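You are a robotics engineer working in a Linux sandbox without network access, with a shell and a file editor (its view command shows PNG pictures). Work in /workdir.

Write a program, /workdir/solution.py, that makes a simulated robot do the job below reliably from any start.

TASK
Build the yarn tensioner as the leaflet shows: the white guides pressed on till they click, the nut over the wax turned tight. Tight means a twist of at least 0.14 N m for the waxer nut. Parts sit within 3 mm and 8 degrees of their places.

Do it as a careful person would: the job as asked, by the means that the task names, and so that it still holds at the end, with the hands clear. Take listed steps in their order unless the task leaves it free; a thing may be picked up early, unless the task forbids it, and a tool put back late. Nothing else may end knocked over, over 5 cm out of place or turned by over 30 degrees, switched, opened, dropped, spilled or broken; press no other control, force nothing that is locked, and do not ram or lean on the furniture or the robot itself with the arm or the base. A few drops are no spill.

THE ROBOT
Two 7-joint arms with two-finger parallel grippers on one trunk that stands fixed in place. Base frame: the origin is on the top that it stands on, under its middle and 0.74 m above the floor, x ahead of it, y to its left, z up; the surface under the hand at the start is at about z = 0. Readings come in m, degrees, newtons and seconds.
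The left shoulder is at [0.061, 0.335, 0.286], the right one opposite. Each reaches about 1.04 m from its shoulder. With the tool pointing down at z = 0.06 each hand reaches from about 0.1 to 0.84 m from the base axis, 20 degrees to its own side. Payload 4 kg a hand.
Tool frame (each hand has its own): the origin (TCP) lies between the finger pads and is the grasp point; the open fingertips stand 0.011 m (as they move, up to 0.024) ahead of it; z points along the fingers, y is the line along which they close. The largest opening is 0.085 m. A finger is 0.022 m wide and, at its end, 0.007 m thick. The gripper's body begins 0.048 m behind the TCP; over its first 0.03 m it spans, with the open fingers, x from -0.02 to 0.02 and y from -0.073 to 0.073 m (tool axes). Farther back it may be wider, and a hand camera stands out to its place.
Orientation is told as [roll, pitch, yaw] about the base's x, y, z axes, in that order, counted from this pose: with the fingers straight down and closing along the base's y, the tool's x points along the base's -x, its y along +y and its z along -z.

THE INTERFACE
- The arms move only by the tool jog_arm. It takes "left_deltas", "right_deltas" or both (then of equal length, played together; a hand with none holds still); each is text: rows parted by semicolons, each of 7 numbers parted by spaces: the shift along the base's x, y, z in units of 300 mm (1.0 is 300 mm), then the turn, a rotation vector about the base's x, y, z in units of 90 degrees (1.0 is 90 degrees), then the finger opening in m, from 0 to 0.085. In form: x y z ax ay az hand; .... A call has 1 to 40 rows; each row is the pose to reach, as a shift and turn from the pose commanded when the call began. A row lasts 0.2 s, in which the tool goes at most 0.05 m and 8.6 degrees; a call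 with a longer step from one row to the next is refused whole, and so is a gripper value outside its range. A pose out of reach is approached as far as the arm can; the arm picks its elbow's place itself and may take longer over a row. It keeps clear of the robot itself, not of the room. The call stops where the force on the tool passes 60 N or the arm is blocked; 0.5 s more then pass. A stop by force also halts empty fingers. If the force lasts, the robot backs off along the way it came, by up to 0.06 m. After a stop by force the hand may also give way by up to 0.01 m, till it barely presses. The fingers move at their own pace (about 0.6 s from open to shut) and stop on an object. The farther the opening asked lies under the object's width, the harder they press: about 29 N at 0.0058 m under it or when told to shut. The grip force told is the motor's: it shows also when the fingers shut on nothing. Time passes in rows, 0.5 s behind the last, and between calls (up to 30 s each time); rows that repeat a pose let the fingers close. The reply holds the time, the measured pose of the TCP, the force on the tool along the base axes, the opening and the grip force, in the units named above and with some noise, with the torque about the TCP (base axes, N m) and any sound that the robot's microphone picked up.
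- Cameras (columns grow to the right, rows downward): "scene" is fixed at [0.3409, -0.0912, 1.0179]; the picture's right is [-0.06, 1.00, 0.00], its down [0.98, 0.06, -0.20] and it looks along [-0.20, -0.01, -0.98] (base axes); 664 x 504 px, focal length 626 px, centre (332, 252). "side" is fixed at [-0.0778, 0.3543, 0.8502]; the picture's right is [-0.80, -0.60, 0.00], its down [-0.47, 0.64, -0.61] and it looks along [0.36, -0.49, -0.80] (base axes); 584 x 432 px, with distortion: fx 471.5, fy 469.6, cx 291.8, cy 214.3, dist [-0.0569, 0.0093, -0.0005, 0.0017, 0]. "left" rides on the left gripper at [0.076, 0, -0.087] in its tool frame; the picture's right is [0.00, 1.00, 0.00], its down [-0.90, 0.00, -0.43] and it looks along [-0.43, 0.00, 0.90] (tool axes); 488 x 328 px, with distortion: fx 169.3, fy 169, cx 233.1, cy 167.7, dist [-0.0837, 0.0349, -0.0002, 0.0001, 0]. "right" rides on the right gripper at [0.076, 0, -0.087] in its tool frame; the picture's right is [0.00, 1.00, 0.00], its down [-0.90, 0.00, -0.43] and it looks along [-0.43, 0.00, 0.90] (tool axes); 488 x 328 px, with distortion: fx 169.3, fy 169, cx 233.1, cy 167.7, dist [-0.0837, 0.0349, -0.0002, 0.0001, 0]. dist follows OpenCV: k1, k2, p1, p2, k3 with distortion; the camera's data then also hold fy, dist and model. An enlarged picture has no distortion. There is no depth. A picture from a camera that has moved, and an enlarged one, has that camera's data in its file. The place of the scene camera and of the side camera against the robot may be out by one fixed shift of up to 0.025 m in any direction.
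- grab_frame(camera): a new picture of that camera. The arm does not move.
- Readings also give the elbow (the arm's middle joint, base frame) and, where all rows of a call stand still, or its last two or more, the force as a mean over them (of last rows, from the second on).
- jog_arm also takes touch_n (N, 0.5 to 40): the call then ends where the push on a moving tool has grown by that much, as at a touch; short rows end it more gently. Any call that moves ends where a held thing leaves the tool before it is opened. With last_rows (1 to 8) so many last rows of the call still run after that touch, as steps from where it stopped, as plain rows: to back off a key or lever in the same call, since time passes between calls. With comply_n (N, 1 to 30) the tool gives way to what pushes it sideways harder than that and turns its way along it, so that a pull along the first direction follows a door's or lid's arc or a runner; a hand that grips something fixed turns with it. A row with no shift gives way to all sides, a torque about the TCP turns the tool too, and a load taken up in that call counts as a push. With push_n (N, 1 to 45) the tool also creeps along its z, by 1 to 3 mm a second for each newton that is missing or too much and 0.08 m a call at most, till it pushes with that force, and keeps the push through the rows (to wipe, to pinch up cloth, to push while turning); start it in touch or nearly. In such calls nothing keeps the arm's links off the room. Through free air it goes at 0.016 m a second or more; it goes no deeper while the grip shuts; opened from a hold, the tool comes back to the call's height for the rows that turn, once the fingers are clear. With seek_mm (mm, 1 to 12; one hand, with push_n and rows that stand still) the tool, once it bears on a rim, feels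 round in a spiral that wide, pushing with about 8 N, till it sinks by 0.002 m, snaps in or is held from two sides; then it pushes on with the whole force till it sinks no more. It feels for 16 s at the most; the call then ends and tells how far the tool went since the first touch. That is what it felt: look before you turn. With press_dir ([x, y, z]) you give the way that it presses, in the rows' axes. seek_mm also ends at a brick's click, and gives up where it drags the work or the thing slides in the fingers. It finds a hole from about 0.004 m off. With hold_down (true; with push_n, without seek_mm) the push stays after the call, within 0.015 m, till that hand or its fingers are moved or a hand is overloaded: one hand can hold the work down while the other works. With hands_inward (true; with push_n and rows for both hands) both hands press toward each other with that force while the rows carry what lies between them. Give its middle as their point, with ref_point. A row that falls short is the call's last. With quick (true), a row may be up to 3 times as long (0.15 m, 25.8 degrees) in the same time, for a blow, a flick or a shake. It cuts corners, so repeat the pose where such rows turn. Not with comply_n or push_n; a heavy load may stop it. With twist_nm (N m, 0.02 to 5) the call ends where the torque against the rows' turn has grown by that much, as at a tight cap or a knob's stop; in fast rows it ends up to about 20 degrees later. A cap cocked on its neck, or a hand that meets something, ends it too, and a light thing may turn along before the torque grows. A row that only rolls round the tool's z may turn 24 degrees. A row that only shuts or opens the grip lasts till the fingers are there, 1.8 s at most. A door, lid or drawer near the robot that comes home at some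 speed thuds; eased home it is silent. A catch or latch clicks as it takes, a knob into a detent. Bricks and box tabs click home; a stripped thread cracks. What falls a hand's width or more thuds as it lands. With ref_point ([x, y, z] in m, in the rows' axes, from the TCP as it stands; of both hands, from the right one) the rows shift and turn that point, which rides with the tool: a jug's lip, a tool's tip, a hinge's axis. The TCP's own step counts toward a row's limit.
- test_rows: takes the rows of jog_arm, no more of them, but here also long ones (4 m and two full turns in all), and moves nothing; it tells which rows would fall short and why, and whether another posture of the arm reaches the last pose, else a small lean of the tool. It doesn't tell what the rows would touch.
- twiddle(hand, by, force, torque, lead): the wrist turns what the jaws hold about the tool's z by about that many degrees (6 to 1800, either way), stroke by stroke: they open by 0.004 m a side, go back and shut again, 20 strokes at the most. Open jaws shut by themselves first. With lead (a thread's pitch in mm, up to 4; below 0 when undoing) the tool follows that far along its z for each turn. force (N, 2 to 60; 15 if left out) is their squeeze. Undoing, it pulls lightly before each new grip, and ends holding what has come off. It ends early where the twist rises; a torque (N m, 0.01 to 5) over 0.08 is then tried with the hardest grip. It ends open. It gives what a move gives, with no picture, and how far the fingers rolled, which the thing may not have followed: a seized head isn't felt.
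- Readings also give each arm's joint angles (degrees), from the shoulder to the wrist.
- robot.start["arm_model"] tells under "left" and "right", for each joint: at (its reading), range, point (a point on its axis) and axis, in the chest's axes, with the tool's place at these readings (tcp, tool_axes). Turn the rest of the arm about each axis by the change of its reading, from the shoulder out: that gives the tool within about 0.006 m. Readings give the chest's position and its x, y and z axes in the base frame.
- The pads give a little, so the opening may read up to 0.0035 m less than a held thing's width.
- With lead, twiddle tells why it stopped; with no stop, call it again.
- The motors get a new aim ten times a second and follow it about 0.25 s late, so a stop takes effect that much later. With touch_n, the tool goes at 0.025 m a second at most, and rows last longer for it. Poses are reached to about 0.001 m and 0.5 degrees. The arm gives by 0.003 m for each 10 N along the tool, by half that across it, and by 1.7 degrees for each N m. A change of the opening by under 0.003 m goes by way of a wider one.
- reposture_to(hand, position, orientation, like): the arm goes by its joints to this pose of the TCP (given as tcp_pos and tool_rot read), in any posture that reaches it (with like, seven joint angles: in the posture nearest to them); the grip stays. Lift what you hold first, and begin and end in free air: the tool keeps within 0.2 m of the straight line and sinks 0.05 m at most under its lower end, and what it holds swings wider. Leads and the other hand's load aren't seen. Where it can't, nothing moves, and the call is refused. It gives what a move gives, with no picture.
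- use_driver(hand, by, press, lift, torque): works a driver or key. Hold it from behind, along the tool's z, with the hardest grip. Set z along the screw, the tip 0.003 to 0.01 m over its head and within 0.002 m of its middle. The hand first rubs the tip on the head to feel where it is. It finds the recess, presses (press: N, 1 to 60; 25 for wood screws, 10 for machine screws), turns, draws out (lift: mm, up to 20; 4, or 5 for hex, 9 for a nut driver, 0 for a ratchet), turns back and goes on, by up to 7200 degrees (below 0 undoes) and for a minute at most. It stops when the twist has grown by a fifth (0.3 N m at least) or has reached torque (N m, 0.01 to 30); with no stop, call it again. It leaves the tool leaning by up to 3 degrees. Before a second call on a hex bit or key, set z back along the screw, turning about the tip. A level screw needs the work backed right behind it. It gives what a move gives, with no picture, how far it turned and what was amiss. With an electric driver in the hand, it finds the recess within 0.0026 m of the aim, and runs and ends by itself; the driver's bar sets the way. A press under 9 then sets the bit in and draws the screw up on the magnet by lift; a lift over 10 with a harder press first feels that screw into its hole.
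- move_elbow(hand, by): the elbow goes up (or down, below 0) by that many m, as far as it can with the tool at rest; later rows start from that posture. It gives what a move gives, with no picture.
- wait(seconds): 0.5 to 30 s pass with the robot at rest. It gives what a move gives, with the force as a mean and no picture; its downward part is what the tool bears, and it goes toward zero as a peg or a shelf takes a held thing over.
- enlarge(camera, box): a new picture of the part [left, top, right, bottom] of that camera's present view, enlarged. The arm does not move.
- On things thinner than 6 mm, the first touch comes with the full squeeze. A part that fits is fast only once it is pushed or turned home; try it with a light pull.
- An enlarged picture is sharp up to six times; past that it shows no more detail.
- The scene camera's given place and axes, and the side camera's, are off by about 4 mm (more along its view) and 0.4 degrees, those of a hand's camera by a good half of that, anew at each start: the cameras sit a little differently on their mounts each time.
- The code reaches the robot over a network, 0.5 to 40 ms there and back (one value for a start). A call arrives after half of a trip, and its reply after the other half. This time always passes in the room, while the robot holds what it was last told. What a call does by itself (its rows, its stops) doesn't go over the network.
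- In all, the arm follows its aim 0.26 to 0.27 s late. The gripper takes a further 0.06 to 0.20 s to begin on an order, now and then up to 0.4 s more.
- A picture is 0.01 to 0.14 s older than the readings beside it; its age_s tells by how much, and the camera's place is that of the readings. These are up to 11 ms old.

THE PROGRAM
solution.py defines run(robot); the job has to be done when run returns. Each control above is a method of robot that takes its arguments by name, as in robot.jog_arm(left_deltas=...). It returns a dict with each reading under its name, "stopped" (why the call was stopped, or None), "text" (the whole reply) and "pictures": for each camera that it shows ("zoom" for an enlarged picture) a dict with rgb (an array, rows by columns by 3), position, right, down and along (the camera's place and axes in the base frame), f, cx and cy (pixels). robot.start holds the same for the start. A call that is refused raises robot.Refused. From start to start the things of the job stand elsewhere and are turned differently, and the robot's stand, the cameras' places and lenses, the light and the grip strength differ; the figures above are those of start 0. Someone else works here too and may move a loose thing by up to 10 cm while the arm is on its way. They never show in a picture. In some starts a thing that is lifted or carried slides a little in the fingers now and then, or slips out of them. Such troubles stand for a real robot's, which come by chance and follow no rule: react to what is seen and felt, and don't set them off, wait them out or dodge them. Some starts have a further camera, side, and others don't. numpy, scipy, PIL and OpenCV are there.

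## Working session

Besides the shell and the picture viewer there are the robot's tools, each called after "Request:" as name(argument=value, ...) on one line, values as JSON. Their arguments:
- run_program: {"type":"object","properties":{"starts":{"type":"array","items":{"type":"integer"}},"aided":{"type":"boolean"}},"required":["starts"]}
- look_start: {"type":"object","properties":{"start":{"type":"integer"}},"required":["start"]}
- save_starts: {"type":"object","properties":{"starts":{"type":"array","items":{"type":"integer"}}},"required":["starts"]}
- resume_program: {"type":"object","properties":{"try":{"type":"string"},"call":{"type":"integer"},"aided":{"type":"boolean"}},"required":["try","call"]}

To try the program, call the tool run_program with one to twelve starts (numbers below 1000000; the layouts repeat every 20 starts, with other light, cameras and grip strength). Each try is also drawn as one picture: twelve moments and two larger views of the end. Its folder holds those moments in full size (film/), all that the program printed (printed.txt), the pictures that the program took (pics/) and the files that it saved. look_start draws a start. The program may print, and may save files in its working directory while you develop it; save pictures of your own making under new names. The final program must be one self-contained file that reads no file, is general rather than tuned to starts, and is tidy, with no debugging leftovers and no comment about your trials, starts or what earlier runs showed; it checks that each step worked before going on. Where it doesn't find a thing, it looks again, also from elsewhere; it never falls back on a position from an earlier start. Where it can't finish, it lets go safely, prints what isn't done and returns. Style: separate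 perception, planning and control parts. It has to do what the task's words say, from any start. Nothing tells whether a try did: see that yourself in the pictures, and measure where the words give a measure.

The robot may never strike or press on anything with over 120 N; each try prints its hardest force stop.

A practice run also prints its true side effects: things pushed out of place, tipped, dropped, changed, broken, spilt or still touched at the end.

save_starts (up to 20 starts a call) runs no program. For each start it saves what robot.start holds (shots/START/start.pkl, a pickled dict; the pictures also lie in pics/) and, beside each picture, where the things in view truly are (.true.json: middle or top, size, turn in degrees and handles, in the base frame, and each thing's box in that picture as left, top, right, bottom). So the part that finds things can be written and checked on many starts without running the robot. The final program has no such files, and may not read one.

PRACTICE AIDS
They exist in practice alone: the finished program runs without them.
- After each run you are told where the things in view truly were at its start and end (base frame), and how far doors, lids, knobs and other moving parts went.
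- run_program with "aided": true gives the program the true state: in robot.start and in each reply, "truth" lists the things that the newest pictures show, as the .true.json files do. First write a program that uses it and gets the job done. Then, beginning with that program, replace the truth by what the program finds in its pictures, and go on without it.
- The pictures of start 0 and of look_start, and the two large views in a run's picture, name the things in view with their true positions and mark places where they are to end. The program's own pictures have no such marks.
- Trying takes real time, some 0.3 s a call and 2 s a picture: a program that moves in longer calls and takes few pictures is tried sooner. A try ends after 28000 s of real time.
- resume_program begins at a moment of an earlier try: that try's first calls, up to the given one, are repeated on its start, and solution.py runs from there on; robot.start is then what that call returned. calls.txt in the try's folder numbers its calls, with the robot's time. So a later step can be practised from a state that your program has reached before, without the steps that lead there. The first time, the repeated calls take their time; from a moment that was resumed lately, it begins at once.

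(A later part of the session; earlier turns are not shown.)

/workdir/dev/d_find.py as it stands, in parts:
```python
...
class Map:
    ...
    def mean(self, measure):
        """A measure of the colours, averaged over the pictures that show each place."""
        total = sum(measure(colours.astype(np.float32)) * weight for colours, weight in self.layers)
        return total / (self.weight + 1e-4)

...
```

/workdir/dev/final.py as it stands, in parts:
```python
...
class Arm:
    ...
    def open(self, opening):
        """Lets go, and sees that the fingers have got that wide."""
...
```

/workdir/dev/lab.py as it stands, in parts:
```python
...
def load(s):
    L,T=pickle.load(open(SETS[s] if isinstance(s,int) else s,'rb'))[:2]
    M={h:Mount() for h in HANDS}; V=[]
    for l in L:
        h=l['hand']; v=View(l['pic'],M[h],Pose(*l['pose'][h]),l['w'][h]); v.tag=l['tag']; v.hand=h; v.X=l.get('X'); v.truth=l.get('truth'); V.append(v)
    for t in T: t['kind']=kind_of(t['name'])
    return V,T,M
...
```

```bash
cd /workdir; cat > tmp/t30.py <<'E'
import pickle,sys,numpy as np
np.set_printoptions(precision=3,suppress=True,linewidth=220)
st,L=pickle.load(open(f'runs/{sys.argv[1]}/calls.pkl','rb')); h=sys.argv[2]; a,b=int(sys.argv[3]),int(sys.argv[4])
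M=[];Fs=[]
for i in range(a,min(b,len(L))):
    n,k,r=L[i]
    if isinstance(r,str): print(i,n,r); continue
    if n=='wait':
        M.append(r[h+'_moment']); Fs.append(r[h+'_mean force']); last=r
        if i+1<len(L) and L[i+1][0]=='wait': continue
        print('     wait',np.array(r[h+'_tcp_pos'])*1e3,r[h+'_tool_rot'],'j7',r[h+'_joint angles'][6],'F',np.mean(Fs,0).round(1),'M',np.mean(M,0),'Mz',np.array(M)[:,2],r[h+'_gripper_width'],r[h+'_grip_force']); M=[];Fs=[]
    elif n=='jog_arm':
        print(i,round(r['time_s'],1),np.array(r[h+'_tcp_pos'])*1e3,r[h+'_tool_rot'],'j7',r[h+'_joint angles'][6],'F',r[h+'_ft_force'],'M',r[h+'_moment'],r[h+'_gripper_width'],r[h+'_grip_force'],(r['stopped'] or '')[:40],r.get('heard') or '')
E
python tmp/t30.py 011_start20 left 526 812 | cut -c1-220
```

```text
526 1204.2 [ 216.5 -140.7   85.1] [0.5, -0.7, -148.0] j7 -110.2 F [-0.4, -0.6, 0.6] M [-0.03, -0.02, -0.04] 0.0351 0.2  
527 1205.8 [ 216.9 -141.2   85.3] [0.6, -0.7, -147.9] j7 -110.2 F [1.4, -2.9, -1.1] M [-0.01, -0.01, -0.01] 0.0257 34.9  
528 1208.9 [ 217.3 -141.7   85.1] [0.7, -0.8, 166.1] j7 -72.3 F [-0.4, -0.6, 1.3] M [-0.02, 0.01, -0.07] 0.0257 35.0 stopped in row 13 (left hand): the torqu 
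529 1210.4 [ 217.3 -141.7   85.1] [0.7, -0.8, 166.6] j7 -72.7 F [-0.6, -0.2, 0.2] M [0.05, -0.04, -0.02] 0.0351 0.0  
530 1212.3 [ 216.2 -141.7   85.7] [0.8, -0.9, -147.8] j7 -109.0 F [0.1, -0.1, 0.1] M [-0.01, -0.04, -0.02] 0.0351 0.0  
531 1214.0 [ 216.1 -141.7   85.5] [0.8, -0.9, -147.8] j7 -109.0 F [0.4, 0.3, 0.3] M [0.02, 0.0, -0.01] 0.0268 35.6  
532 1214.7 [ 216.1 -141.7   85.5] [0.7, -0.9, -148.9] j7 -108.2 F [-0.5, 0.1, 0.1] M [0.0, -0.01, 0.11] 0.0268 35.3  
     wait [ 216.1 -141.7   85.5] [0.7, -0.9, -148.9] j7 -108.1 F [-0.  -0.   0.1] M [0.014 0.007 0.081] Mz [0.09 0.06 0.07 0.09 0.09 0.08 0.08 0.06 0.11] 0.0268 35.4
542 1224.6 [ 216.1 -141.7   85.5] [0.7, -0.9, -150.4] j7 -106.9 F [-0.5, -0.3, -0.2] M [0.0, 0.01, 0.13] 0.0268 35.4  
     wait [ 216.1 -141.7   85.5] [0.7, -0.9, -150.5] j7 -106.8 F [0.  0.1 0.2] M [0.007 0.018 0.103] Mz [0.14 0.12 0.1  0.14 0.1  0.11 0.12 0.06 0.04] 0.0268 34.9
552 1234.5 [ 216.1 -141.7   85.5] [0.7, -0.9, -152.0] j7 -105.6 F [-0.5, 0.7, 0.1] M [0.02, 0.0, 0.13] 0.0268 34.9  
     wait [ 216.1 -141.7   85.5] [0.7, -0.9, -152.0] j7 -105.6 F [ 0.2 -0.   0.1] M [0.003 0.004 0.079] Mz [0.08 0.09 0.1  0.08 0.1  0.08 0.06 0.02 0.1 ] 0.0268 35.0
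562 1244.3 [ 216.2 -141.7   85.5] [0.7, -0.9, -153.5] j7 -104.4 F [-0.4, 0.3, 0.7] M [0.0, -0.01, 0.13] 0.0268 35.5  
     wait [ 216.1 -141.7   85.5] [0.7, -0.9, -153.5] j7 -104.3 F [-0.  -0.1  0.1] M [-0.006  0.006  0.119] Mz [0.13 0.1  0.14 0.11 0.14 0.15 0.08 0.11 0.11] 0.0268 35.3
572 1254.2 [ 216.2 -141.7   85.5] [0.7, -1.0, -154.8] j7 -103.2 F [-0.2, 0.4, 0.7] M [0.01, 0.01, 0.08] 0.0268 35.7  
     wait [ 216.2 -141.7   85.5] [0.7, -1.0, -154.8] j7 -103.2 F [-0.1  0.   0.1] M [-0.006  0.014  0.121] Mz [0.13 0.14 0.1  0.15 0.09 0.13 0.09 0.11 0.15] 0.0268 34.8
582 1264.1 [ 216.2 -141.7   85.5] [0.7, -1.0, -156.5] j7 -101.8 F [-0.1, 0.1, 0.3] M [-0.03, 0.0, 0.2] 0.0268 35.7  
     wait [ 216.2 -141.7   85.5] [0.7, -1.0, -156.6] j7 -101.8 F [-0.2  0.   0.2] M [-0.013  0.014  0.138] Mz [0.2  0.14 0.11 0.14 0.13 0.08 0.15 0.16 0.13] 0.0268 35.5
592 1274.0 [ 216.2 -141.7   85.5] [0.8, -1.0, -157.8] j7 -100.8 F [0.5, 0.2, -0.1] M [0.01, -0.04, 0.16] 0.0268 35.8  
     wait [ 216.2 -141.7   85.5] [0.7, -1.0, -157.8] j7 -100.7 F [-0.   0.2 -0. ] M [-0.029  0.009  0.159] Mz [0.15 0.19 0.19 0.18 0.15 0.13 0.2  0.13 0.11] 0.0268 35.2
602 1283.9 [ 216.2 -141.7   85.4] [0.8, -1.0, -159.3] j7 -99.5 F [-0.2, 0.5, 0.8] M [-0.05, 0.01, 0.23] 0.0268 34.9  
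     wait [ 216.2 -141.7   85.4] [0.8, -1.0, -159.4] j7 -99.4 F [-0.   0.2  0. ] M [-0.032  0.008  0.18 ] Mz [0.23 0.16 0.17 0.2  0.19 0.17 0.14 0.13 0.23] 0.0268 35.2
612 1293.8 [ 216.2 -141.6   85.4] [0.9, -1.0, -160.9] j7 -98.2 F [-0.1, -0.5, 0.8] M [-0.02, -0.01, 0.2] 0.0268 35.3  
     wait [ 216.2 -141.6   85.4] [0.9, -1.0, -160.9] j7 -98.2 F [0.  0.3 0.1] M [-0.04  -0.007  0.164] Mz [0.15 0.19 0.17 0.16 0.18 0.18 0.16 0.11 0.18] 0.0268 35.5
622 1303.6 [ 216.1 -141.7   85.4] [0.7, -0.8, -162.2] j7 -97.3 F [-0.9, -0.1, 0.8] M [0.03, 0.01, 0.24] 0.0268 34.7  
     wait [ 216.1 -141.7   85.4] [0.7, -0.9, -162.3] j7 -97.2 F [-0.2 -0.1  0.1] M [0.056 0.031 0.183] Mz [0.19 0.16 0.21 0.16 0.18 0.16 0.21 0.19 0.19] 0.0268 35.1
632 1313.5 [ 216.2 -141.7   85.4] [0.6, -0.9, -163.8] j7 -96.0 F [-0.4, -0.3, 0.4] M [-0.02, -0.01, 0.22] 0.0268 34.6  
     wait [ 216.1 -141.7   85.4] [0.8, -0.9, -164.0] j7 -95.8 F [-0.3  0.5  0.1] M [-0.09  -0.01   0.142] Mz [0.24 0.17 0.15 0.12 0.14 0.12 0.11 0.12 0.11] 0.0268 35.3
642 1323.4 [ 216.1 -141.7   85.4] [0.7, -0.9, -165.1] j7 -94.8 F [0.1, -1.1, 0.1] M [0.03, 0.01, 0.21] 0.0268 35.0  
     wait [ 216.1 -141.7   85.4] [0.8, -0.9, -165.2] j7 -94.7 F [-0.1  0.1  0. ] M [-0.017 -0.002  0.173] Mz [0.22 0.18 0.17 0.17 0.17 0.16 0.2  0.14 0.15] 0.0268 35.4
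652 1333.3 [ 216.1 -141.7   85.4] [0.7, -0.9, -166.6] j7 -93.6 F [-1.0, 0.3, 0.1] M [-0.01, 0.01, 0.21] 0.0268 34.8  
     wait [ 216.1 -141.7   85.4] [0.8, -0.9, -166.9] j7 -93.3 F [-0.1  0.2  0.1] M [-0.032  0.003  0.132] Mz [0.16 0.17 0.12 0.12 0.13 0.11 0.12 0.13 0.13] 0.0268 35.3
662 1343.1 [ 216.  -141.7   85.4] [0.7, -1.0, -168.4] j7 -92.1 F [-0.2, 1.4, 2.2] M [0.0, -0.01, 0.16] 0.0268 35.2  
     wait [ 215.9 -141.7   85.4] [0.8, -1.0, -168.6] j7 -91.9 F [-0.5  0.9  2.7] M [-0.     0.014  0.112] Mz [0.16 0.12 0.09 0.12 0.08 0.11 0.15 0.08 0.1 ] 0.0268 34.9
672 1353.0 [ 215.9 -141.7   85.4] [0.7, -1.0, -169.9] j7 -90.9 F [-1.0, 0.5, 2.6] M [0.06, 0.0, 0.13] 0.0268 35.0  
     wait [ 215.9 -141.7   85.4] [0.7, -1.0, -170.0] j7 -90.8 F [-0.5  0.7  2.7] M [0.049 0.029 0.097] Mz [0.09 0.11 0.11 0.09 0.1  0.06 0.08 0.12 0.11] 0.0268 35.2
682 1362.9 [ 215.9 -141.7   85.3] [0.7, -1.0, -171.4] j7 -89.7 F [-0.6, 0.7, 2.8] M [0.03, 0.0, 0.12] 0.0268 34.8  
     wait [ 215.9 -141.7   85.3] [0.7, -1.0, -171.5] j7 -89.6 F [-0.4  0.8  2.8] M [0.036 0.032 0.071] Mz [0.09 0.07 0.06 0.08 0.06 0.08 0.04 0.11 0.05] 0.0268 34.1
692 1372.8 [ 216.2 -141.7   85.3] [0.5, -1.0, -172.9] j7 -88.3 F [-1.7, 1.8, 1.0] M [0.01, 0.02, 0.07] 0.0268 34.2  
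     wait [ 216.2 -141.7   85.3] [0.5, -1.0, -173.0] j7 -88.2 F [-1.7  1.9  1. ] M [0.023 0.036 0.047] Mz [0.06 0.06 0.1  0.06 0.03 0.06 0.01 0.04 0.  ] 0.0268 34.4
702 1382.7 [ 216.4 -141.6   85.3] [0.7, -0.7, -174.5] j7 -87.3 F [0.1, 0.8, 0.0] M [0.0, 0.01, 0.06] 0.0262 34.3  
     wait [ 216.3 -141.6   85.3] [0.8, -0.7, -174.6] j7 -87.2 F [ 0.1  0.1 -0. ] M [-0.004  0.004  0.016] Mz [ 0.05  0.01  0.03  0.    0.01  0.03  0.01 -0.02  0.02] 0.0262 34.4
712 1392.8 [ 216.3 -141.6   85.3] [0.8, -0.7, -174.6] j7 -87.2 F [0.3, -0.5, 0.7] M [0.0, 0.0, -0.05] 0.0355 0.0  
713 1394.1 [ 214.7 -142.    86. ] [0.7, -0.7, -147.8] j7 -110.0 F [-0.2, 0.4, -0.4] M [0.02, -0.02, 0.02] 0.0355 0.0  
714 1395.6 [ 215.1 -142.3   86.1] [0.7, -0.7, -147.7] j7 -110.0 F [-0.3, 0.4, 0.3] M [0.01, 0.0, -0.02] 0.0263 35.8  
715 1396.5 [ 215.  -142.3   86.1] [0.7, -0.7, -149.2] j7 -108.7 F [-0.2, 0.0, 0.0] M [0.04, 0.03, -0.14] 0.026 35.3 stopped in row 2 (left hand): the torque 
716 1398.5 [ 215.  -142.3   86.1] [0.7, -0.7, -148.7] j7 -109.2 F [0.2, 0.2, -0.4] M [-0.02, 0.01, -0.01] 0.0351 0.0  
717 1399.2 [ 214.9 -142.3   86. ] [0.7, -0.7, -147.6] j7 -110.0 F [-0.2, 0.2, -0.1] M [0.0, 0.0, -0.01] 0.0351 0.0  
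718 1400.9 [ 215.  -142.4   86.2] [0.7, -0.7, -147.7] j7 -110.0 F [0.5, 0.0, 0.6] M [0.03, -0.03, -0.05] 0.0264 35.7  
719 1401.6 [ 215.  -142.3   86.2] [0.6, -0.7, -148.6] j7 -109.1 F [0.6, 0.5, 0.3] M [0.0, 0.04, 0.2] 0.026 35.2  
     wait [ 215.  -142.3   86.2] [0.6, -0.7, -148.8] j7 -109.0 F [ 0.2 -0.   0. ] M [0.048 0.034 0.089] Mz [0.17 0.11 0.11 0.09 0.09 0.02 0.07 0.08 0.06] 0.026 35.2
729 1411.5 [ 214.9 -142.4   86.2] [0.5, -0.7, -149.9] j7 -108.1 F [0.1, 0.3, -0.4] M [0.01, 0.01, 0.2] 0.026 35.4  
     wait [ 215.  -142.4   86.2] [0.5, -0.7, -150.0] j7 -107.9 F [-0.5 -0.1  0.1] M [-0.012  0.033  0.162] Mz [0.18 0.15 0.18 0.17 0.16 0.16 0.16 0.13 0.17] 0.026 34.7
739 1421.4 [ 215.  -142.3   86.2] [0.5, -0.7, -151.4] j7 -106.8 F [-1.7, 1.1, 0.5] M [-0.02, 0.04, 0.27] 0.026 34.6  
     wait [ 215.  -142.3   86.2] [0.5, -0.7, -151.5] j7 -106.7 F [0.  0.2 0.1] M [-0.008  0.022  0.176] Mz [0.22 0.18 0.16 0.19 0.15 0.18 0.17 0.17 0.16] 0.026 35.2
749 1431.2 [ 215.  -142.3   86.2] [0.5, -0.7, -153.0] j7 -105.5 F [-0.3, 0.0, 0.6] M [0.0, -0.01, 0.25] 0.026 35.1  
     wait [ 215.  -142.3   86.2] [0.5, -0.7, -153.1] j7 -105.4 F [-0.3  0.2  0.1] M [-0.02   0.013  0.169] Mz [0.2  0.2  0.19 0.18 0.16 0.15 0.15 0.15 0.14] 0.026 35.2
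759 1441.1 [ 215.  -142.2   86.2] [0.6, -0.8, -154.5] j7 -104.1 F [-1.8, -1.9, -0.1] M [-0.01, 0.01, 0.22] 0.026 34.8  
     wait [ 215.1 -142.1   86.2] [0.6, -0.9, -154.7] j7 -103.8 F [-1.4 -2.3 -0.1] M [0.022 0.069 0.156] Mz [0.21 0.19 0.16 0.15 0.14 0.12 0.14 0.11 0.18] 0.026 35.1
769 1451.0 [ 215.  -142.1   86.1] [0.7, -0.7, -156.0] j7 -103.1 F [-0.5, -0.9, -0.4] M [0.01, 0.02, 0.25] 0.026 35.3  
     wait [ 215.  -142.1   86.1] [0.7, -0.7, -156.2] j7 -102.9 F [-0.  -0.2  0.1] M [0.029 0.028 0.166] Mz [0.21 0.18 0.18 0.16 0.12 0.15 0.13 0.19 0.17] 0.026 35.4
779 1460.9 [ 215.  -142.1   86.1] [0.7, -0.7, -157.5] j7 -101.8 F [0.0, 1.3, 2.8] M [0.02, 0.01, 0.24] 0.026 35.3  
     wait [ 215.  -142.1   86.1] [0.7, -0.7, -157.6] j7 -101.7 F [0.1 0.9 2.6] M [0.006 0.006 0.171] Mz [0.22 0.16 0.17 0.21 0.15 0.17 0.15 0.14 0.17] 0.0265 35.3
789 1470.8 [ 215.  -142.    86.1] [0.6, -0.7, -159.0] j7 -100.5 F [0.7, -0.1, 1.3] M [0.02, -0.01, 0.28] 0.0265 35.6  
     wait [ 215.  -142.    86.1] [0.7, -0.8, -159.2] j7 -100.4 F [-0.1  0.2  0.2] M [-0.019  0.027  0.176] Mz [0.21 0.18 0.21 0.17 0.17 0.15 0.15 0.17 0.17] 0.0265 35.4
799 1480.7 [ 215.2 -141.9   86.1] [0.6, -0.8, -160.2] j7 -99.5 F [0.4, 0.9, -0.3] M [0.04, 0.0, 0.36] 0.0265 35.1  
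     wait [ 215.2 -141.9   86.1] [0.7, -0.8, -160.6] j7 -99.2 F [0.3 0.5 0.2] M [-0.072 -0.001  0.302] Mz [0.31 0.41 0.35 0.31 0.33 0.26 0.25 0.32 0.18] 0.0265 35.4
809 1491.0 [ 215.2 -141.9   86.1] [0.7, -0.8, -161.1] j7 -98.7 F [-0.1, -0.6, -0.8] M [0.0, 0.03, 0.0] 0.0354 0.0  
810 1492.7 [ 214.9 -142.6  133.3] [0.7, -0.8, -161.1] j7 -97.7 F [-0.3, -0.1, -0.1] M [0.0, 0.01, 0.02] 0.0354 0.1  
811 1494.1 [ 214.9 -142.5  133. ] [0.7, -0.8, -161.1] j7 -97.7 F [-0.4, -1.1, -0.7] M [-0.02, 0.03, 0.02] 0.085 0.2  
```

```bash
cd /workdir; awk '/> screw_tight/{f=1} f' runs/011_start29/log.txt | cut -c1-200 | grep -v "touch_n" | sed -n '1,24p'; grep -n "screw_tight" runs/011_start29/log.txt; for s in 20 22 26 27 29 30 31 35 36 37 38; do echo -n "$s grip: "; grep -o " w 0.0[0-9]* [0-9.]*" runs/011_start$s/log.txt | awk '$3>8{n++;s+=$3}END{print s/n}'; done
```

```text
1396.5 #662   > screw_tight  the waxer nut on the waxer's stud
1396.5 #662    > stroke  the waxer nut on the waxer's stud
1396.5 #662    = stroke 150 
1396.5 #663       . jog_arm {'twist_nm': 0.07} [298.6 -74.   90.1] F [-1.0, 6.5, 4.3] M [0.17, 0.01, 0.02] R [0.5, 11.5, 45.2]  w 0.026 15.4   
1413.0 #667       . jog_arm {'twist_nm': 0.07} [298.  -74.6  89. ] F [-2.4, 4.7, 0.3] M [0.14, -0.03, 0.01] R [0.5, 11.6, 45.4]  w 0.0259 15.6   
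1428.5 #671       . jog_arm {'twist_nm': 0.07} [297.9 -74.4  89.3] F [-4.7, 4.6, 1.2] M [0.11, 0.08, -0.01] R [0.6, 11.8, 45.2]  w 0.0257 16.0   
1443.8 #675       . jog_arm {'twist_nm': 0.07} [298.4 -74.2  89.6] F [-2.1, 3.6, 1.1] M [0.09, 0.01, -0.04] R [0.6, 11.6, 45.3]  w 0.026 15.6   
1460.2 #679       . jog_arm {'twist_nm': 0.07} [298.2 -74.2  88.7] F [-3.5, 3.6, 2.0] M [0.14, 0.02, 0.02] R [0.5, 11.8, 45.1]  w 0.0259 16.2   
1475.7 #683       . jog_arm {'twist_nm': 0.07} [298.4 -74.2  87.5] F [-2.1, 6.1, 1.4] M [0.12, -0.01, -0.04] R [0.6, 11.4, 45.3]  w 0.0259 15.5   
1491.0 #687       . jog_arm {'twist_nm': 0.07} [298.3 -74.4  87.7] F [-3.8, 6.5, 3.3] M [0.16, 0.04, -0.04] R [0.8, 11.7, 45.1]  w 0.026 15.7   
1507.4 #691       . jog_arm {'twist_nm': 0.07} [298.5 -74.1  86.7] F [-2.0, 3.8, -0.9] M [0.18, -0.01, 0.01] R [0.5, 11.7, 45.2]  w 0.0262 16.1   
1523.7 #695       . jog_arm {'twist_nm': 0.07} [298.2 -74.3  86.9] F [-3.5, 4.7, 0.7] M [0.02, 0.11, 0.02] R [0.6, 11.6, 45.2]  w 0.026 15.9   
1539.2 #699       . jog_arm {'twist_nm': 0.07} [297.9 -74.5  85.7] F [-3.2, 4.5, 0.1] M [0.12, 0.1, 0.01] R [0.6, 11.8, 45.1]  w 0.0259 15.7   
1554.9 #703       . jog_arm {'twist_nm': 0.07} [299.2 -73.6  86. ] F [-1.5, 7.3, 3.7] M [0.16, -0.01, -0.02] R [0.8, 11.3, 45.5]  w 0.0258 15.4   
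1572.3 #707       . jog_arm {'twist_nm': 0.07} [297.8 -74.5  86. ] F [-2.5, 6.6, 1.0] M [0.14, 0.08, 0.01] R [0.7, 11.6, 45.2]  w 0.0258 16.0   
1588.3 #711       . jog_arm {'twist_nm': 0.07} [291.6 -75.6  84.6] F [-0.6, 1.2, 0.1] M [0.04, 0.0, -0.11] R [0.1, 11.4, 153.2]  w 0.0258 15.6 stopped in row 12 (left hand): the torque grew by the amo
1606.4 #724    = twist 0.0785 
1616.6 #734    = twist 0.0522 
1626.8 #744    = twist 0.0403 
1636.9 #754    = twist 0.0217 
1647.0 #764    = twist -0.0082 
1657.1 #774    = twist -0.0208 
1660.0 #778       . jog_arm {'twist_nm': 0.07} [290.4 -78.4  84.7] F [-0.4, 1.6, -0.3] M [0.02, 0.04, -0.07] R [-0.2, 11.5, -165.8]  w 0.0269 16.4 stopped in row 2 (left hand): the torque grew by the 
1674.1 #791    = twist 0.0454 
455:1396.5 #662   > screw_tight  the waxer nut on the waxer's stud
561:2216.1 #1316   ! screw_tight it does not get tight
573:2240.6 #1330  > screw_tight  the waxer nut on the waxer's stud
20 grip: 35.0685
22 grip: 25.7
26 grip: 32.75
27 grip: 34.2
29 grip: 14.4529
30 grip: 26.9556
31 grip: 23.8314
35 grip: 17.4667
36 grip: 27.8308
37 grip: 20.5968
38 grip: 39.134
```

```bash
cd /workdir; python tmp/t30.py 011_start29 left 1640 2200 | cut -c1-190 | tail -90; grep -rl twiddle runs/*/log.txt runs/*/printed.txt runs/*/calls.txt 2>/dev/null | head
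```

```text
     wait [295.3 -76.6  84.2] [-0.2, 0.1, -140.5] j7 -88.6 F [0.7 0.4 0.1] M [ 0.05  -0.001  0.184] Mz [0.24 0.24 0.19 0.2  0.19 0.17 0.13 0.13 0.17] 0.0266 15.6
1832 2754.8 [295.2 -76.6  84.2] [0.0, -0.2, -142.1] j7 -87.0 F [0.9, -0.5, -0.4] M [0.04, 0.0, 0.25] 0.0266 16.2  
     wait [295.2 -76.6  84.2] [-0.2, -0.2, -142.3] j7 -86.9 F [-0.1 -0.8  0.2] M [0.084 0.05  0.127] Mz [0.19 0.16 0.14 0.11 0.1  0.13 0.08 0.09 0.14] 0.0266 16.2
1842 2764.9 [295.4 -76.5  84.2] [-0.2, -0.2, -143.5] j7 -85.9 F [1.0, -0.1, -1.1] M [-0.01, -0.01, 0.17] 0.0266 16.8  
     wait [295.4 -76.6  84.2] [-0.2, -0.1, -143.6] j7 -85.9 F [0.7 0.2 0.1] M [0.077 0.006 0.133] Mz [0.18 0.16 0.08 0.13 0.12 0.14 0.16 0.1  0.13] 0.0269 16.2
1852 2775.0 [295.2 -76.7  84.2] [-0.2, -0.1, -144.8] j7 -85.0 F [-0.5, -1.1, -0.3] M [0.0, -0.01, 0.24] 0.0269 16.4  
     wait [295.2 -76.7  84.2] [-0.3, -0.1, -144.9] j7 -84.9 F [-0.9 -0.9  0.1] M [0.034 0.03  0.158] Mz [0.19 0.21 0.16 0.17 0.12 0.17 0.17 0.11 0.12] 0.0269 16.8
1862 2785.2 [295.4 -76.4  84.1] [0.1, -0.1, -146.5] j7 -83.6 F [-0.4, -0.3, 0.8] M [-0.03, -0.05, 0.14] 0.0269 17.0  
     wait [295.4 -76.5  84.1] [0.2, -0.1, -146.7] j7 -83.5 F [0.8 0.6 0. ] M [-0.08  -0.056  0.116] Mz [0.16 0.18 0.16 0.11 0.08 0.09 0.09 0.08 0.09] 0.0269 16.5
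1872 2795.3 [295.2 -76.6  84.1] [0.2, -0.1, -148.0] j7 -82.5 F [-0.4, -0.4, 0.5] M [0.01, 0.01, 0.15] 0.0269 17.0  
     wait [295.2 -76.6  84.1] [0.1, -0.1, -148.1] j7 -82.3 F [-0.8 -0.9  0.1] M [0.047 0.059 0.104] Mz [0.12 0.09 0.1  0.11 0.1  0.11 0.09 0.11 0.11] 0.0269 16.7
1882 2805.4 [295.5 -76.4  84. ] [0.1, -0.1, -149.7] j7 -81.0 F [0.1, -0.6, 0.5] M [0.02, -0.01, 0.2] 0.0269 16.9  
     wait [295.5 -76.5  84. ] [-0.1, -0.1, -149.9] j7 -81.0 F [1.4 0.  0.2] M [0.101 0.019 0.089] Mz [0.17 0.13 0.15 0.09 0.08 0.07 0.04 0.03 0.04] 0.0269 16.1
1892 2816.3 [295.4 -76.7  84.1] [-0.2, -0.1, -151.3] j7 -79.9 F [-1.9, -1.4, -2.6] M [-0.04, -0.01, 0.11] 0.0269 17.3  
     wait [295.4 -76.6  84.1] [-0.1, -0.2, -151.4] j7 -79.7 F [-2.3 -1.2 -2.5] M [-0.059  0.019  0.071] Mz [0.12 0.09 0.08 0.06 0.1  0.06 0.06 0.05 0.02] 0.0269 17.2
1902 2826.4 [295.7 -76.5  83.8] [-0.2, -0.2, -152.6] j7 -78.7 F [-0.9, -0.9, 0.1] M [0.02, 0.08, 0.17] 0.0269 16.7  
     wait [295.7 -76.6  83.8] [-0.3, -0.1, -152.8] j7 -78.7 F [ 0.  -0.6  0. ] M [0.06  0.017 0.098] Mz [0.16 0.14 0.1  0.15 0.05 0.07 0.09 0.05 0.07] 0.0269 17.1
1912 2836.6 [295.6 -76.6  83.9] [-0.2, -0.2, -154.0] j7 -77.7 F [0.1, 0.2, 0.2] M [0.0, 0.04, 0.13] 0.0269 17.1  
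     wait [295.6 -76.6  83.9] [-0.3, -0.1, -154.1] j7 -77.6 F [-0.  -0.4  0. ] M [-0.004 -0.006  0.094] Mz [0.13 0.09 0.09 0.03 0.08 0.12 0.1  0.13 0.08] 0.0269 17.0
1922 2846.7 [295.6 -76.6  84. ] [0.0, -0.3, -155.6] j7 -76.2 F [0.1, -0.3, 0.9] M [-0.07, 0.0, 0.13] 0.0269 17.4  
     wait [295.6 -76.6  84. ] [0.0, -0.2, -155.7] j7 -76.2 F [-0.  -0.1 -0. ] M [-0.021 -0.003  0.074] Mz [0.09 0.08 0.05 0.09 0.11 0.06 0.06 0.08 0.05] 0.0269 17.2
1932 2856.9 [295.5 -76.6  84.1] [0.1, -0.1, -157.1] j7 -75.2 F [1.7, -0.8, -0.5] M [-0.04, -0.02, 0.14] 0.0269 17.1  
     wait [295.4 -76.6  84.1] [0.2, -0.1, -157.5] j7 -74.9 F [ 2.  -2.2 -0. ] M [-0.009 -0.036  0.056] Mz [0.06 0.05 0.08 0.08 0.07 0.03 0.05 0.07 0.01] 0.0269 16.3
1942 2867.0 [295.2 -76.6  84.2] [0.4, 0.1, -158.5] j7 -74.2 F [1.8, -2.7, -0.1] M [-0.03, -0.02, 0.11] 0.0269 17.0  
     wait [295.2 -76.6  84.2] [0.4, 0.1, -158.6] j7 -74.1 F [ 2.  -2.3  0.1] M [-0.006 -0.014  0.054] Mz [0.08 0.06 0.1  0.06 0.05 0.04 0.01 0.05 0.04] 0.0269 16.7
1952 2877.2 [295.3 -76.6  84.3] [0.3, 0.2, -160.3] j7 -72.9 F [2.0, -2.8, -0.7] M [0.02, 0.0, 0.06] 0.0269 16.3  
     wait [295.3 -76.6  84.3] [0.3, 0.2, -160.4] j7 -72.8 F [ 1.2 -2.6 -0. ] M [0.026 0.013 0.028] Mz [0.06 0.03 0.02 0.04 0.02 0.03 0.02 0.03 0.  ] 0.0269 16.9
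1962 2888.2 [294.5 -76.   83.8] [0.2, -0.3, -160.4] j7 -72.4 F [-0.7, -1.0, -0.3] M [-0.02, -0.01, 0.04] 0.0349 0.0  
1963 2889.6 [294.6 -76.   84.1] [0.1, 0.2, -134.8] j7 -93.3 F [-0.4, -0.4, 0.0] M [0.01, 0.04, 0.03] 0.0349 0.1  
1964 2890.8 [295.1 -76.6  84.1] [0.2, -0.1, -134.9] j7 -92.8 F [2.5, -1.6, 0.4] M [-0.04, -0.11, -0.04] 0.0263 16.2  
1965 2891.7 [295.3 -76.3  84. ] [0.6, -0.1, -136.9] j7 -91.2 F [-0.4, -0.9, 0.8] M [-0.06, -0.03, -0.07] 0.026 15.4 stopped in row 2 (left hand): the torque 
1966 2893.1 [295.3 -76.3  83.9] [0.5, -0.1, -136.9] j7 -91.2 F [0.8, -0.3, -0.3] M [-0.03, 0.02, 0.04] 0.035 0.0  
1967 2893.9 [296.5 -76.1  85.1] [0.5, -0.1, -135.0] j7 -92.6 F [0.4, 0.5, 0.4] M [0.02, 0.04, 0.02] 0.035 0.1  
1968 2895.0 [296.1 -75.8  85.2] [0.5, -0.1, -135.1] j7 -92.5 F [-1.7, 1.7, 0.9] M [0.03, -0.05, -0.03] 0.0262 15.4  
1969 2895.8 [295.9 -75.9  85.2] [0.5, -0.1, -136.2] j7 -91.7 F [-0.9, -0.4, 0.7] M [-0.02, 0.04, 0.12] 0.026 16.3  
     wait [295.9 -75.9  85.2] [0.4, -0.2, -136.4] j7 -91.5 F [-0.5 -0.5  0.1] M [0.011 0.047 0.044] Mz [ 0.1   0.08  0.05  0.09  0.03  0.03 -0.02  0.02  0.02] 0.026 15.8
1979 2905.9 [296.2 -75.8  85.2] [0.3, -0.2, -137.6] j7 -90.4 F [-1.8, 0.6, -0.4] M [-0.01, 0.05, 0.18] 0.026 15.9  
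     wait [296.2 -75.8  85.3] [0.4, -0.2, -137.8] j7 -90.3 F [-2.6  0.3  0.5] M [-0.044  0.044  0.091] Mz [0.13 0.18 0.09 0.08 0.07 0.06 0.05 0.09 0.07] 0.026 15.4
1989 2916.1 [296.4 -75.7  85.2] [0.4, -0.3, -139.0] j7 -89.2 F [-1.2, -0.2, 2.4] M [-0.01, 0.06, 0.28] 0.026 15.6  
     wait [296.3 -75.8  85.2] [0.3, -0.3, -139.3] j7 -89.0 F [-1.   0.7  2.7] M [-0.03   0.026  0.128] Mz [0.21 0.2  0.2  0.15 0.14 0.16 0.02 0.03 0.04] 0.0261 16.2
1999 2926.2 [296.3 -75.9  85.2] [0.3, -0.3, -140.4] j7 -88.1 F [-0.1, -0.5, 3.5] M [0.02, 0.03, 0.26] 0.0261 15.9  
     wait [296.3 -75.9  85.1] [0.2, -0.3, -140.5] j7 -88.0 F [-0.6  0.2  2.9] M [0.053 0.054 0.184] Mz [0.26 0.18 0.18 0.19 0.15 0.17 0.19 0.18 0.16] 0.0261 15.9
2009 2936.3 [296.2 -76.   85.1] [0.5, -0.1, -142.0] j7 -87.2 F [1.0, -0.1, 3.1] M [0.02, 0.0, 0.23] 0.0261 16.8  
     wait [296.1 -76.   85.1] [0.4, -0.1, -142.1] j7 -87.1 F [1.  0.3 2.7] M [ 0.011 -0.012  0.161] Mz [0.19 0.15 0.17 0.17 0.14 0.16 0.15 0.17 0.15] 0.0261 16.1
2019 2946.4 [296.  -76.2  85. ] [0.5, 0.0, -143.5] j7 -86.1 F [1.4, 0.4, 3.2] M [0.04, -0.02, 0.2] 0.0261 16.7  
     wait [296.  -76.2  85. ] [0.5, 0.0, -143.6] j7 -86.0 F [0.9 0.1 2.8] M [0.022 0.007 0.159] Mz [0.16 0.18 0.17 0.16 0.16 0.13 0.17 0.16 0.14] 0.0269 16.4
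2029 2956.5 [296.  -76.1  84.9] [0.5, 0.0, -145.1] j7 -84.7 F [-0.1, -1.0, 2.7] M [-0.02, 0.0, 0.18] 0.0269 16.3  
     wait [296.1 -76.1  84.9] [0.5, -0.1, -145.3] j7 -84.5 F [-0.1 -2.6  2.5] M [-0.003  0.038  0.132] Mz [0.15 0.21 0.16 0.09 0.14 0.11 0.11 0.11 0.11] 0.0269 16.7
2039 2966.7 [296.2 -76.1  84.8] [0.6, 0.0, -146.5] j7 -83.6 F [-0.1, -0.9, 3.1] M [0.01, -0.01, 0.18] 0.0269 16.3  
     wait [296.2 -76.1  84.8] [0.6, 0.0, -146.6] j7 -83.5 F [ 1.  -0.8  2.8] M [-0.042 -0.017  0.139] Mz [0.16 0.13 0.14 0.14 0.16 0.14 0.14 0.12 0.12] 0.0269 16.9
2049 2976.8 [296.4 -75.9  84.8] [0.7, 0.0, -148.2] j7 -82.1 F [2.4, -3.4, 0.0] M [-0.01, -0.04, 0.21] 0.0269 16.5  
     wait [296.4 -75.9  84.8] [0.7, 0.0, -148.3] j7 -82.1 F [ 2.4 -2.5  0.3] M [-0.018 -0.011  0.157] Mz [0.18 0.19 0.15 0.17 0.17 0.13 0.14 0.14 0.14] 0.0269 17.0
2059 2986.9 [296.4 -76.   84.7] [0.6, -0.4, -149.5] j7 -80.7 F [2.2, -1.4, 0.8] M [-0.03, -0.04, 0.18] 0.0269 16.9  
     wait [296.4 -76.   84.7] [0.6, -0.4, -149.6] j7 -80.7 F [ 2.2 -1.3  0.4] M [-0.022 -0.047  0.138] Mz [0.19 0.16 0.07 0.15 0.16 0.15 0.12 0.12 0.12] 0.0269 17.1
2069 2997.0 [296.3 -76.2  84.7] [0.4, -0.1, -151.3] j7 -79.7 F [1.3, -2.1, 0.4] M [0.05, -0.02, 0.17] 0.0269 16.8  
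     wait [296.3 -76.2  84.7] [0.3, -0.2, -151.4] j7 -79.6 F [ 2.4 -1.9  0.2] M [0.064 0.029 0.087] Mz [0.15 0.12 0.09 0.06 0.06 0.06 0.08 0.08 0.08] 0.0269 17.3
2079 3007.1 [296.3 -76.2  84.4] [0.4, 0.0, -152.8] j7 -78.5 F [2.0, -2.6, 0.8] M [-0.04, -0.03, 0.17] 0.0269 16.3  
     wait [296.2 -76.2  84.4] [0.4, 0.0, -152.9] j7 -78.5 F [ 2.7 -1.8 -0. ] M [-0.047 -0.043  0.121] Mz [0.17 0.17 0.14 0.09 0.09 0.14 0.09 0.11 0.09] 0.0269 17.4
2089 3017.3 [296.  -76.3  84.4] [0.4, 0.0, -154.1] j7 -77.6 F [2.2, -0.8, 0.3] M [0.0, -0.01, 0.12] 0.0269 16.8  
     wait [296.  -76.4  84.4] [0.2, 0.0, -154.3] j7 -77.5 F [ 2.5 -1.7  0.2] M [0.076 0.016 0.064] Mz [0.15 0.1  0.09 0.05 0.02 0.02 0.03 0.06 0.06] 0.0269 16.8
2099 3027.4 [295.9 -76.5  84.4] [0.2, 0.0, -155.7] j7 -76.4 F [0.9, -0.9, 0.0] M [0.01, 0.0, 0.13] 0.0269 16.7  
     wait [295.9 -76.5  84.4] [0.1, 0.0, -155.8] j7 -76.3 F [-0.3 -1.1  0.2] M [0.059 0.046 0.048] Mz [ 0.13  0.1   0.06  0.07 -0.03  0.02  0.03  0.03  0.02] 0.0269 17.2
2109 3037.5 [296.1 -76.3  84.3] [0.6, -0.2, -157.1] j7 -74.9 F [1.6, -1.4, -1.4] M [0.03, 0.01, 0.07] 0.0269 17.3  
     wait [296.  -76.4  84.3] [0.5, 0.0, -157.5] j7 -74.8 F [ 2.5 -0.7 -0.1] M [ 0.062 -0.011  0.067] Mz [0.06 0.11 0.08 0.08 0.05 0.05 0.08 0.05 0.04] 0.0269 17.1
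2119 3047.7 [296.  -76.4  84.5] [0.5, 0.1, -158.9] j7 -73.9 F [1.5, -1.1, 0.0] M [0.04, -0.03, 0.09] 0.0269 16.9  
     wait [296.  -76.5  84.5] [0.4, 0.1, -159.2] j7 -73.7 F [ 2.6 -1.   0. ] M [ 0.103  0.002 -0.023] Mz [ 0.07  0.03 -0.02 -0.04 -0.06 -0.02 -0.02 -0.08 -0.07] 0.0269 16.7
2129 3058.2 [295.2 -76.3  84.2] [0.4, 0.1, -159.2] j7 -73.7 F [-0.4, -0.6, 0.5] M [-0.02, -0.01, 0.0] 0.0352 0.0  
2130 3059.5 [294.7 -75.3  83. ] [0.5, 0.0, -134.9] j7 -92.8 F [-0.1, 0.4, -0.2] M [-0.08, -0.03, 0.02] 0.0352 0.1  
2131 3060.7 [295.2 -76.   83.3] [0.7, -0.1, -135.0] j7 -92.8 F [0.7, -2.8, -0.4] M [0.02, 0.03, 0.0] 0.0267 16.2  
2132 3061.6 [295.1 -76.1  83.3] [0.7, -0.1, -136.0] j7 -91.9 F [0.4, -0.8, 0.4] M [0.01, 0.0, -0.15] 0.0263 15.3 stopped in row 2 (left hand): the torque 
2133 3062.9 [295.  -76.1  83.2] [0.7, -0.1, -135.5] j7 -92.3 F [0.1, -0.3, 0.4] M [0.06, 0.02, 0.01] 0.0349 0.1  
2134 3063.6 [295.  -76.2  83.3] [0.7, -0.1, -135.0] j7 -92.7 F [0.7, -0.3, 0.1] M [0.01, 0.01, -0.01] 0.0349 0.0  
2135 3064.6 [295.  -76.2  83.2] [0.7, -0.1, -135.0] j7 -92.7 F [0.3, 0.0, 0.2] M [0.0, 0.01, -0.02] 0.0265 15.9  
2136 3065.4 [295.3 -76.1  83.2] [0.5, -0.2, -136.3] j7 -91.5 F [-2.4, 0.6, 0.3] M [0.02, 0.0, 0.1] 0.0259 15.6  
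     wait [295.3 -76.1  83.2] [0.6, -0.3, -136.6] j7 -91.3 F [-2.6  0.1  0.5] M [-0.023  0.016  0.06 ] Mz [0.11 0.09 0.1  0.08 0.02 0.11 0.01 0.01 0.01] 0.0259 15.6
2146 3075.5 [295.4 -76.   83.3] [0.5, -0.3, -137.5] j7 -90.5 F [-2.3, -0.9, 0.2] M [0.0, 0.15, 0.2] 0.0259 15.4  
     wait [295.4 -76.   83.3] [0.6, -0.1, -137.8] j7 -90.4 F [-2.7 -0.7  0. ] M [0.001 0.106 0.08 ] Mz [0.17 0.07 0.09 0.08 0.1  0.02 0.05 0.07 0.07] 0.0259 15.8
2156 3085.6 [295.6 -75.9  83.3] [0.4, -0.2, -138.9] j7 -89.4 F [-3.8, 0.4, 1.2] M [-0.03, 0.05, 0.27] 0.0259 16.0  
     wait [295.6 -75.9  83.3] [0.4, -0.2, -139.2] j7 -89.2 F [-2.8  0.1  0.1] M [-0.004  0.07   0.159] Mz [0.21 0.22 0.17 0.19 0.12 0.15 0.14 0.12 0.11] 0.0259 16.0
2166 3095.7 [296.  -75.8  83.3] [0.4, -0.2, -140.2] j7 -88.3 F [-0.1, 0.3, -0.5] M [0.02, 0.04, 0.31] 0.0263 15.6  
     wait [296.  -75.8  83.3] [0.6, -0.3, -140.6] j7 -88.0 F [0.1 0.4 0.1] M [-0.021 -0.004  0.189] Mz [0.26 0.3  0.27 0.19 0.13 0.19 0.16 0.08 0.12] 0.0263 15.8
2176 3105.8 [296.1 -75.8  83.3] [0.5, -0.3, -141.7] j7 -87.1 F [0.0, -0.1, 0.1] M [0.0, 0.02, 0.27] 0.0263 16.0  
     wait [296.1 -75.7  83.3] [0.6, -0.3, -142.0] j7 -86.8 F [-0.   0.1  0. ] M [-0.029  0.004  0.194] Mz [0.25 0.21 0.23 0.2  0.15 0.18 0.19 0.13 0.21] 0.0263 16.3
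2186 3116.2 [296.1 -75.7  83.3] [0.6, -0.3, -142.5] j7 -86.4 F [0.6, 0.5, -0.4] M [-0.01, 0.02, 0.02] 0.0359 0.1  
2187 3117.9 [295.6 -77.1 130.5] [0.6, -0.3, -142.5] j7 -87.9 F [-0.2, 0.1, 0.3] M [0.02, -0.01, 0.0] 0.0359 0.0  
2188 3119.2 [295.5 -77.  130.2] [0.6, -0.3, -142.5] j7 -87.9 F [0.9, -0.6, 0.0] M [0.0, 0.03, -0.02] 0.085 0.1  
2189 3121.1 [314.5 -45.6 152.2] [0.5, -15.0, -119.6] j7 -85.8 F [0.5, 0.3, 0.2] M [-0.01, -0.03, 0.05] 0.085 0.1  
2192 3123.7 [337.3  59.7 168.1] [0.0, -15.1, -120.4] j7 -71.9 F [0.4, -1.5, 0.3] M [0.0, 0.02, 0.0] 0.085 0.1  
2194 3127.1 [371.2 -40.2 168.4] [0.1, -14.9, 159.8] j7 -24.4 F [0.9, 0.4, -0.2] M [-0.02, 0.01, 0.0] 0.085 0.0  
2196 3136.0 [111.1 522.1 439.5] [0.0, 0.0, -105.1] j7 -21.4 F [-0.2, -0.2, 0.3] M [-0.02, 0.0, 0.02] 0.085 0.0  
runs/007_start4/calls.txt
```

```bash
cd /workdir; cat runs/011_start33/log.txt | cut -c1-250; echo; cat runs/011_start35/log.txt | cut -c1-220 | head -90
```

```text
   0.0 #3       . reposture_to {} [260.2 330.  340.2] F [0.1, -0.4, -0.2] M [-0.01, 0.0, 0.01] R [-0.2, 0.1, 179.8]  w 0.0853 0.1   
   7.9 #4       . reposture_to {} [ 260.2 -330.4  339.9] F [0.6, -0.6, 0.2] M [0.0, -0.01, -0.04] R [-0.2, 0.0, 179.9]  w 0.0853 0.0   
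  27.5 #22   = find_leaflet <[748. 549.   0.] z[0. 0. 1.] x-90.0> 
  42.6 #32   > recover 
  52.6 #33   > recover 
  55.4 #34   > recover 

   0.0 #3       . reposture_to {} [260.4 330.  340.6] F [-0.7, 0.5, 0.0] M [0.0, 0.01, -0.03] R [-0.1, -0.1, 180.0]  w 0.0852 0.1   
   7.3 #4       . reposture_to {} [ 260.2 -330.3  340. ] F [-0.4, -0.2, 0.0] M [0.01, 0.02, 0.0] R [0.0, 0.0, -179.8]  w 0.0852 0.0   
  27.0 #22   = find_leaflet <[538.3 178.2   0. ] z[0. 0. 1.] x-92.0> 
  48.1 #42   = find_boards [<[346.  474.8  -0. ] z[0.   0.01 1.  ] x76.0> <[366.7 -99.8   0. ] z[0. 0. 1.] x91.0>] (4s)
  48.1 #42   = find_bed <[210.8  65.2   2.7] z[-0.01 -0.    1.  ] x174.3> (5s)
  48.1 #42   > calibrate  right
  73.4 #54    = fit_bed fit<[208.6  69.1   1.6] z[-0.  0.  1.] x174.4>s0.71 e4.94 
  73.4 #54     mount [ 1.16  1.6  -2.26 -1.68  1.17 -0.02] [0.45 0.57 1.08 1.1  1.89 3.44]
  73.4 #54   > calibrate  left
  98.5 #65       posture left (np.float64(0.07492449126790011), np.float64(42.2)) [ 30.3  16.9 -42.2 125.7  16.7  42.8  76.3] [[ 65.33  12.16   0.   126.68   0.    41.14  94.64]]
  98.5 #67    = fit_bed fit<[207.8  67.8   1.1] z[0. 0. 1.] x174.2>s0.71 e4.90 
  98.5 #67     mount [-2.55  1.9  -0.17 -1.6  -1.86 -0.49] [0.43 0.57 1.08 1.08 1.83 3.43]
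  98.5 #67   = find_parts  (55s)
  98.5 #67     loose 
              brass cup<[338.9 165.8   5.3] z[-0. -0.  1.] x-0.0>c0.78 
              porcelain guide<[ 306.3 -253.1   21.2] z[ 0. -0.  1.] x0.0>c0.76 
              wax roll<[ 432.6 -143.9   20. ] z[0. 0. 1.] x-0.0>c0.75 
              wax cover<[ 418.3 -251.2    8.3] z[ 0. -0.  1.] x0.0>c0.73 
              brass cup<[305.8 269.9   5.9] z[-0.  0.  1.] x-0.0>c0.69 
              blue weight<[272.5 156.7  10.4] z[-0.  0.  1.] x0.0>c0.64 
              red weight<[466.7  80.7  10.2] z[-0.  0.  1.] x0.0>c0.62 
              steel disc<[174.6 299.6   6.4] z[-0. -0.  1.] x-0.0>c0.61 
              waxer nut<[458.2  -1.7  14. ] z[-0.03  0.71  0.71] x-87.6>c0.58 
              porcelain guide<[564.7 -88.8  21. ] z[-0. -0.  1.] x-0.0>c0.55 
              steel disc<[464.8 441.2  13.8] z[ 0.41 -0.15  0.9 ] x160.4>c0.55 
   doubt ['[473.1 517.   25.4]', '[ 73.1 -18.3  13.7]', '[ 353.7 -193.4   14.1]', '[423.2 558.2  22. ]']
  98.5 #67   > fill  the porcelain guide on the pin by the outer post
  98.5 #67    > look_closely  [564.7 -88.8  21. ]
 140.2 #71    = look_closely porcelain guide<[565.1 -88.8  18.9] z[0. 0. 1.] x-0.0>c0.71 
 140.2 #71    = plan_fitting T(left p0 g<[ 0.   0.  16.9] z[ 0.  0. -1.] x-120.0> o34 goal<[328.3  55.7  55.8] z[-0. -0. -1.] x-140.8> c0.7) 
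 140.2 #71    > pick  T(left p0 g<[ 0.   0.  16.9] z[ 0.  0. -1.] x-120.0> o34 goal<[328.3  55.7  55.8] z[-0. -0. -1.] x-140.8> c0.7)
 151.2 #73     = fit_again <[565.  -89.   19.5] z[0. 0. 1.] x-0.0> 
 154.1 #76        . jog_arm {'touch_n': 4} [565.2 -89.1  36. ] F [0.3, -1.2, 0.5] M [-0.01, -0.01, -0.01] R [-0.1, 0.0, 60.0]  w 0.0341 0.1   
 157.8 #77    > lift 
 157.8 #78        . jog_arm {'touch_n': 8} [564.8 -88.8  48.3] F [0.5, -0.5, -0.9] M [-0.04, 0.02, -0.03] R [-0.1, 0.0, 60.0]  w 0.0171 17.4   
 160.5 #80     = fit_held porcelain guide<[ 0.3  0.3 16.4] z[ 0.01 -0.   -1.  ] x-120.0>c0.77 
 160.5 #80    > thread  the porcelain guide on the pin by the outer post
 167.1 #82     = fit_bed fit<[207.8  68.2   1.3] z[0. 0. 1.] x174.3>s0.73 e0.70 
 168.7 #84     = fit_held porcelain guide<[-1.3  0.  14.4] z[ 0.03 -0.   -1.  ] x-120.0>c0.67 
 168.7 #85     = fit_bed fit<[207.9  68.2   1.4] z[0.   0.01 1.  ] x174.3>s0.73 e1.45 
 168.7 #85     > lower  the porcelain guide on the pin by the outer post <[328.9  57.2  53.9] z[ 0.02  0.02 -1.  ] x54.1> -0.0000
 170.5 #87         . jog_arm {'touch_n': 5} [329.3  57.7  63.2] F [1.0, 1.8, 0.4] M [0.06, -0.04, -0.01] R [0.2, 1.4, -125.9]  w 0.0171 17.8   
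 173.1 #87     = lower True 
 173.1 #87    > press_home  the porcelain guide on the pin by the outer post 0
 173.1 #88        . jog_arm {'touch_n': 9} [329.8  58.2  56. ] F [0.7, 1.2, 1.0] M [0.04, 0.02, -0.09] R [0.3, 1.2, -126.0]  w 0.0171 17.2 stopped in row 13 (left hand): the force on the tool changed by as much as was as
 180.8 #92    > check  the porcelain guide on the pin by the outer post
 184.3 #96     = fit_bed fit<[207.5  68.6   0.5] z[0. 0. 1.] x174.1>s0.64 e1.27 
 184.3 #96     = find_on_post porcelain guide<[328.2  56.6  39.1] z[0.   0.01 1.  ] x174.1>c0.83 
 184.3 #96    = check porcelain guide<[328.2  56.6  39.1] z[0.   0.01 1.  ] x174.1>c0.83 
 184.3 #96   > fill  the porcelain guide on the pin by the waxer
 184.3 #96    > look_closely  [ 306.3 -253.1   21.2]
 196.5 #101   = look_closely porcelain guide<[ 305.6 -254.5   18.5] z[ 0. -0.  1.] x-0.0>c0.77 
 196.5 #101   = plan_fitting T(right p12 g<[ 1.3  4.8 16.2] z[-0.05 -0.2  -0.98] x75.0> o34 goal<[90.6 83.3 54.6] z[-0.19 -0.09 -0.98] x24.1> c1.8) (11s)
 196.5 #101   > pick  T(right p12 g<[ 1.3  4.8 16.2] z[-0.05 -0.2  -0.98] x75.0> o34 goal<[90.6 83.3 54.6] z[-0.19 -0.09 -0.98] x24.1> c1.8)
 196.5 #101    ! pick the left arm has no free route
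 196.5 #101   > recover 
 215.6 #103   > look_closely  [ 305.6 -254.5   18.5]
 215.6 #103    ! look_closely the left arm has no free route
 215.6 #103   > recover 
 222.6 #105   > look_closely  [473.1 517.   25.4]
 222.6 #105    ! look_closely the left arm has no free route
 222.6 #105   > recover 
 228.8 #107   > look_closely  [473.1 517.   25.4]
 228.8 #107    ! look_closely the left arm has no free route
 228.8 #107   > recover 
 235.5 #109   > look_closely  [473.1 517.   25.4]
 235.5 #109    ! look_closely the left arm has no free route
 235.5 #109   > recover 
 241.8 #111   > look_closely  [473.1 517.   25.4]
 241.8 #111    ! look_closely the left arm has no free route
 241.8 #111   > recover 
 246.2 #112   > look_closely  [473.1 517.   25.4]
 246.2 #112    ! look_closely the left arm has no free route
 246.2 #112   > recover 
 250.8 #113   > look_closely  [473.1 517.   25.4]
 250.8 #113    ! look_closely the left arm has no free route
 250.8 #113   > recover 
 255.9 #114   > look_closely  [473.1 517.   25.4]
 255.9 #114    ! look_closely the left arm has no free route
 255.9 #114   > recover 
 259.8 #115   > look_closely  [473.1 517.   25.4]
 259.8 #115    ! look_closely the left arm has no free route
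 259.8 #115   > recover 
 263.3 #116   > look_closely  [473.1 517.   25.4]
 263.3 #116    ! look_closely the left arm has no free route
 263.3 #116   > recover 
 266.9 #117   > look_closely  [473.1 517.   25.4]
 266.9 #117    ! look_closely the left arm has no free route
 266.9 #117   > recover 
 270.4 #118   ! fill the porcelain guide on the pin by the waxer did not go on in 12 tries
```

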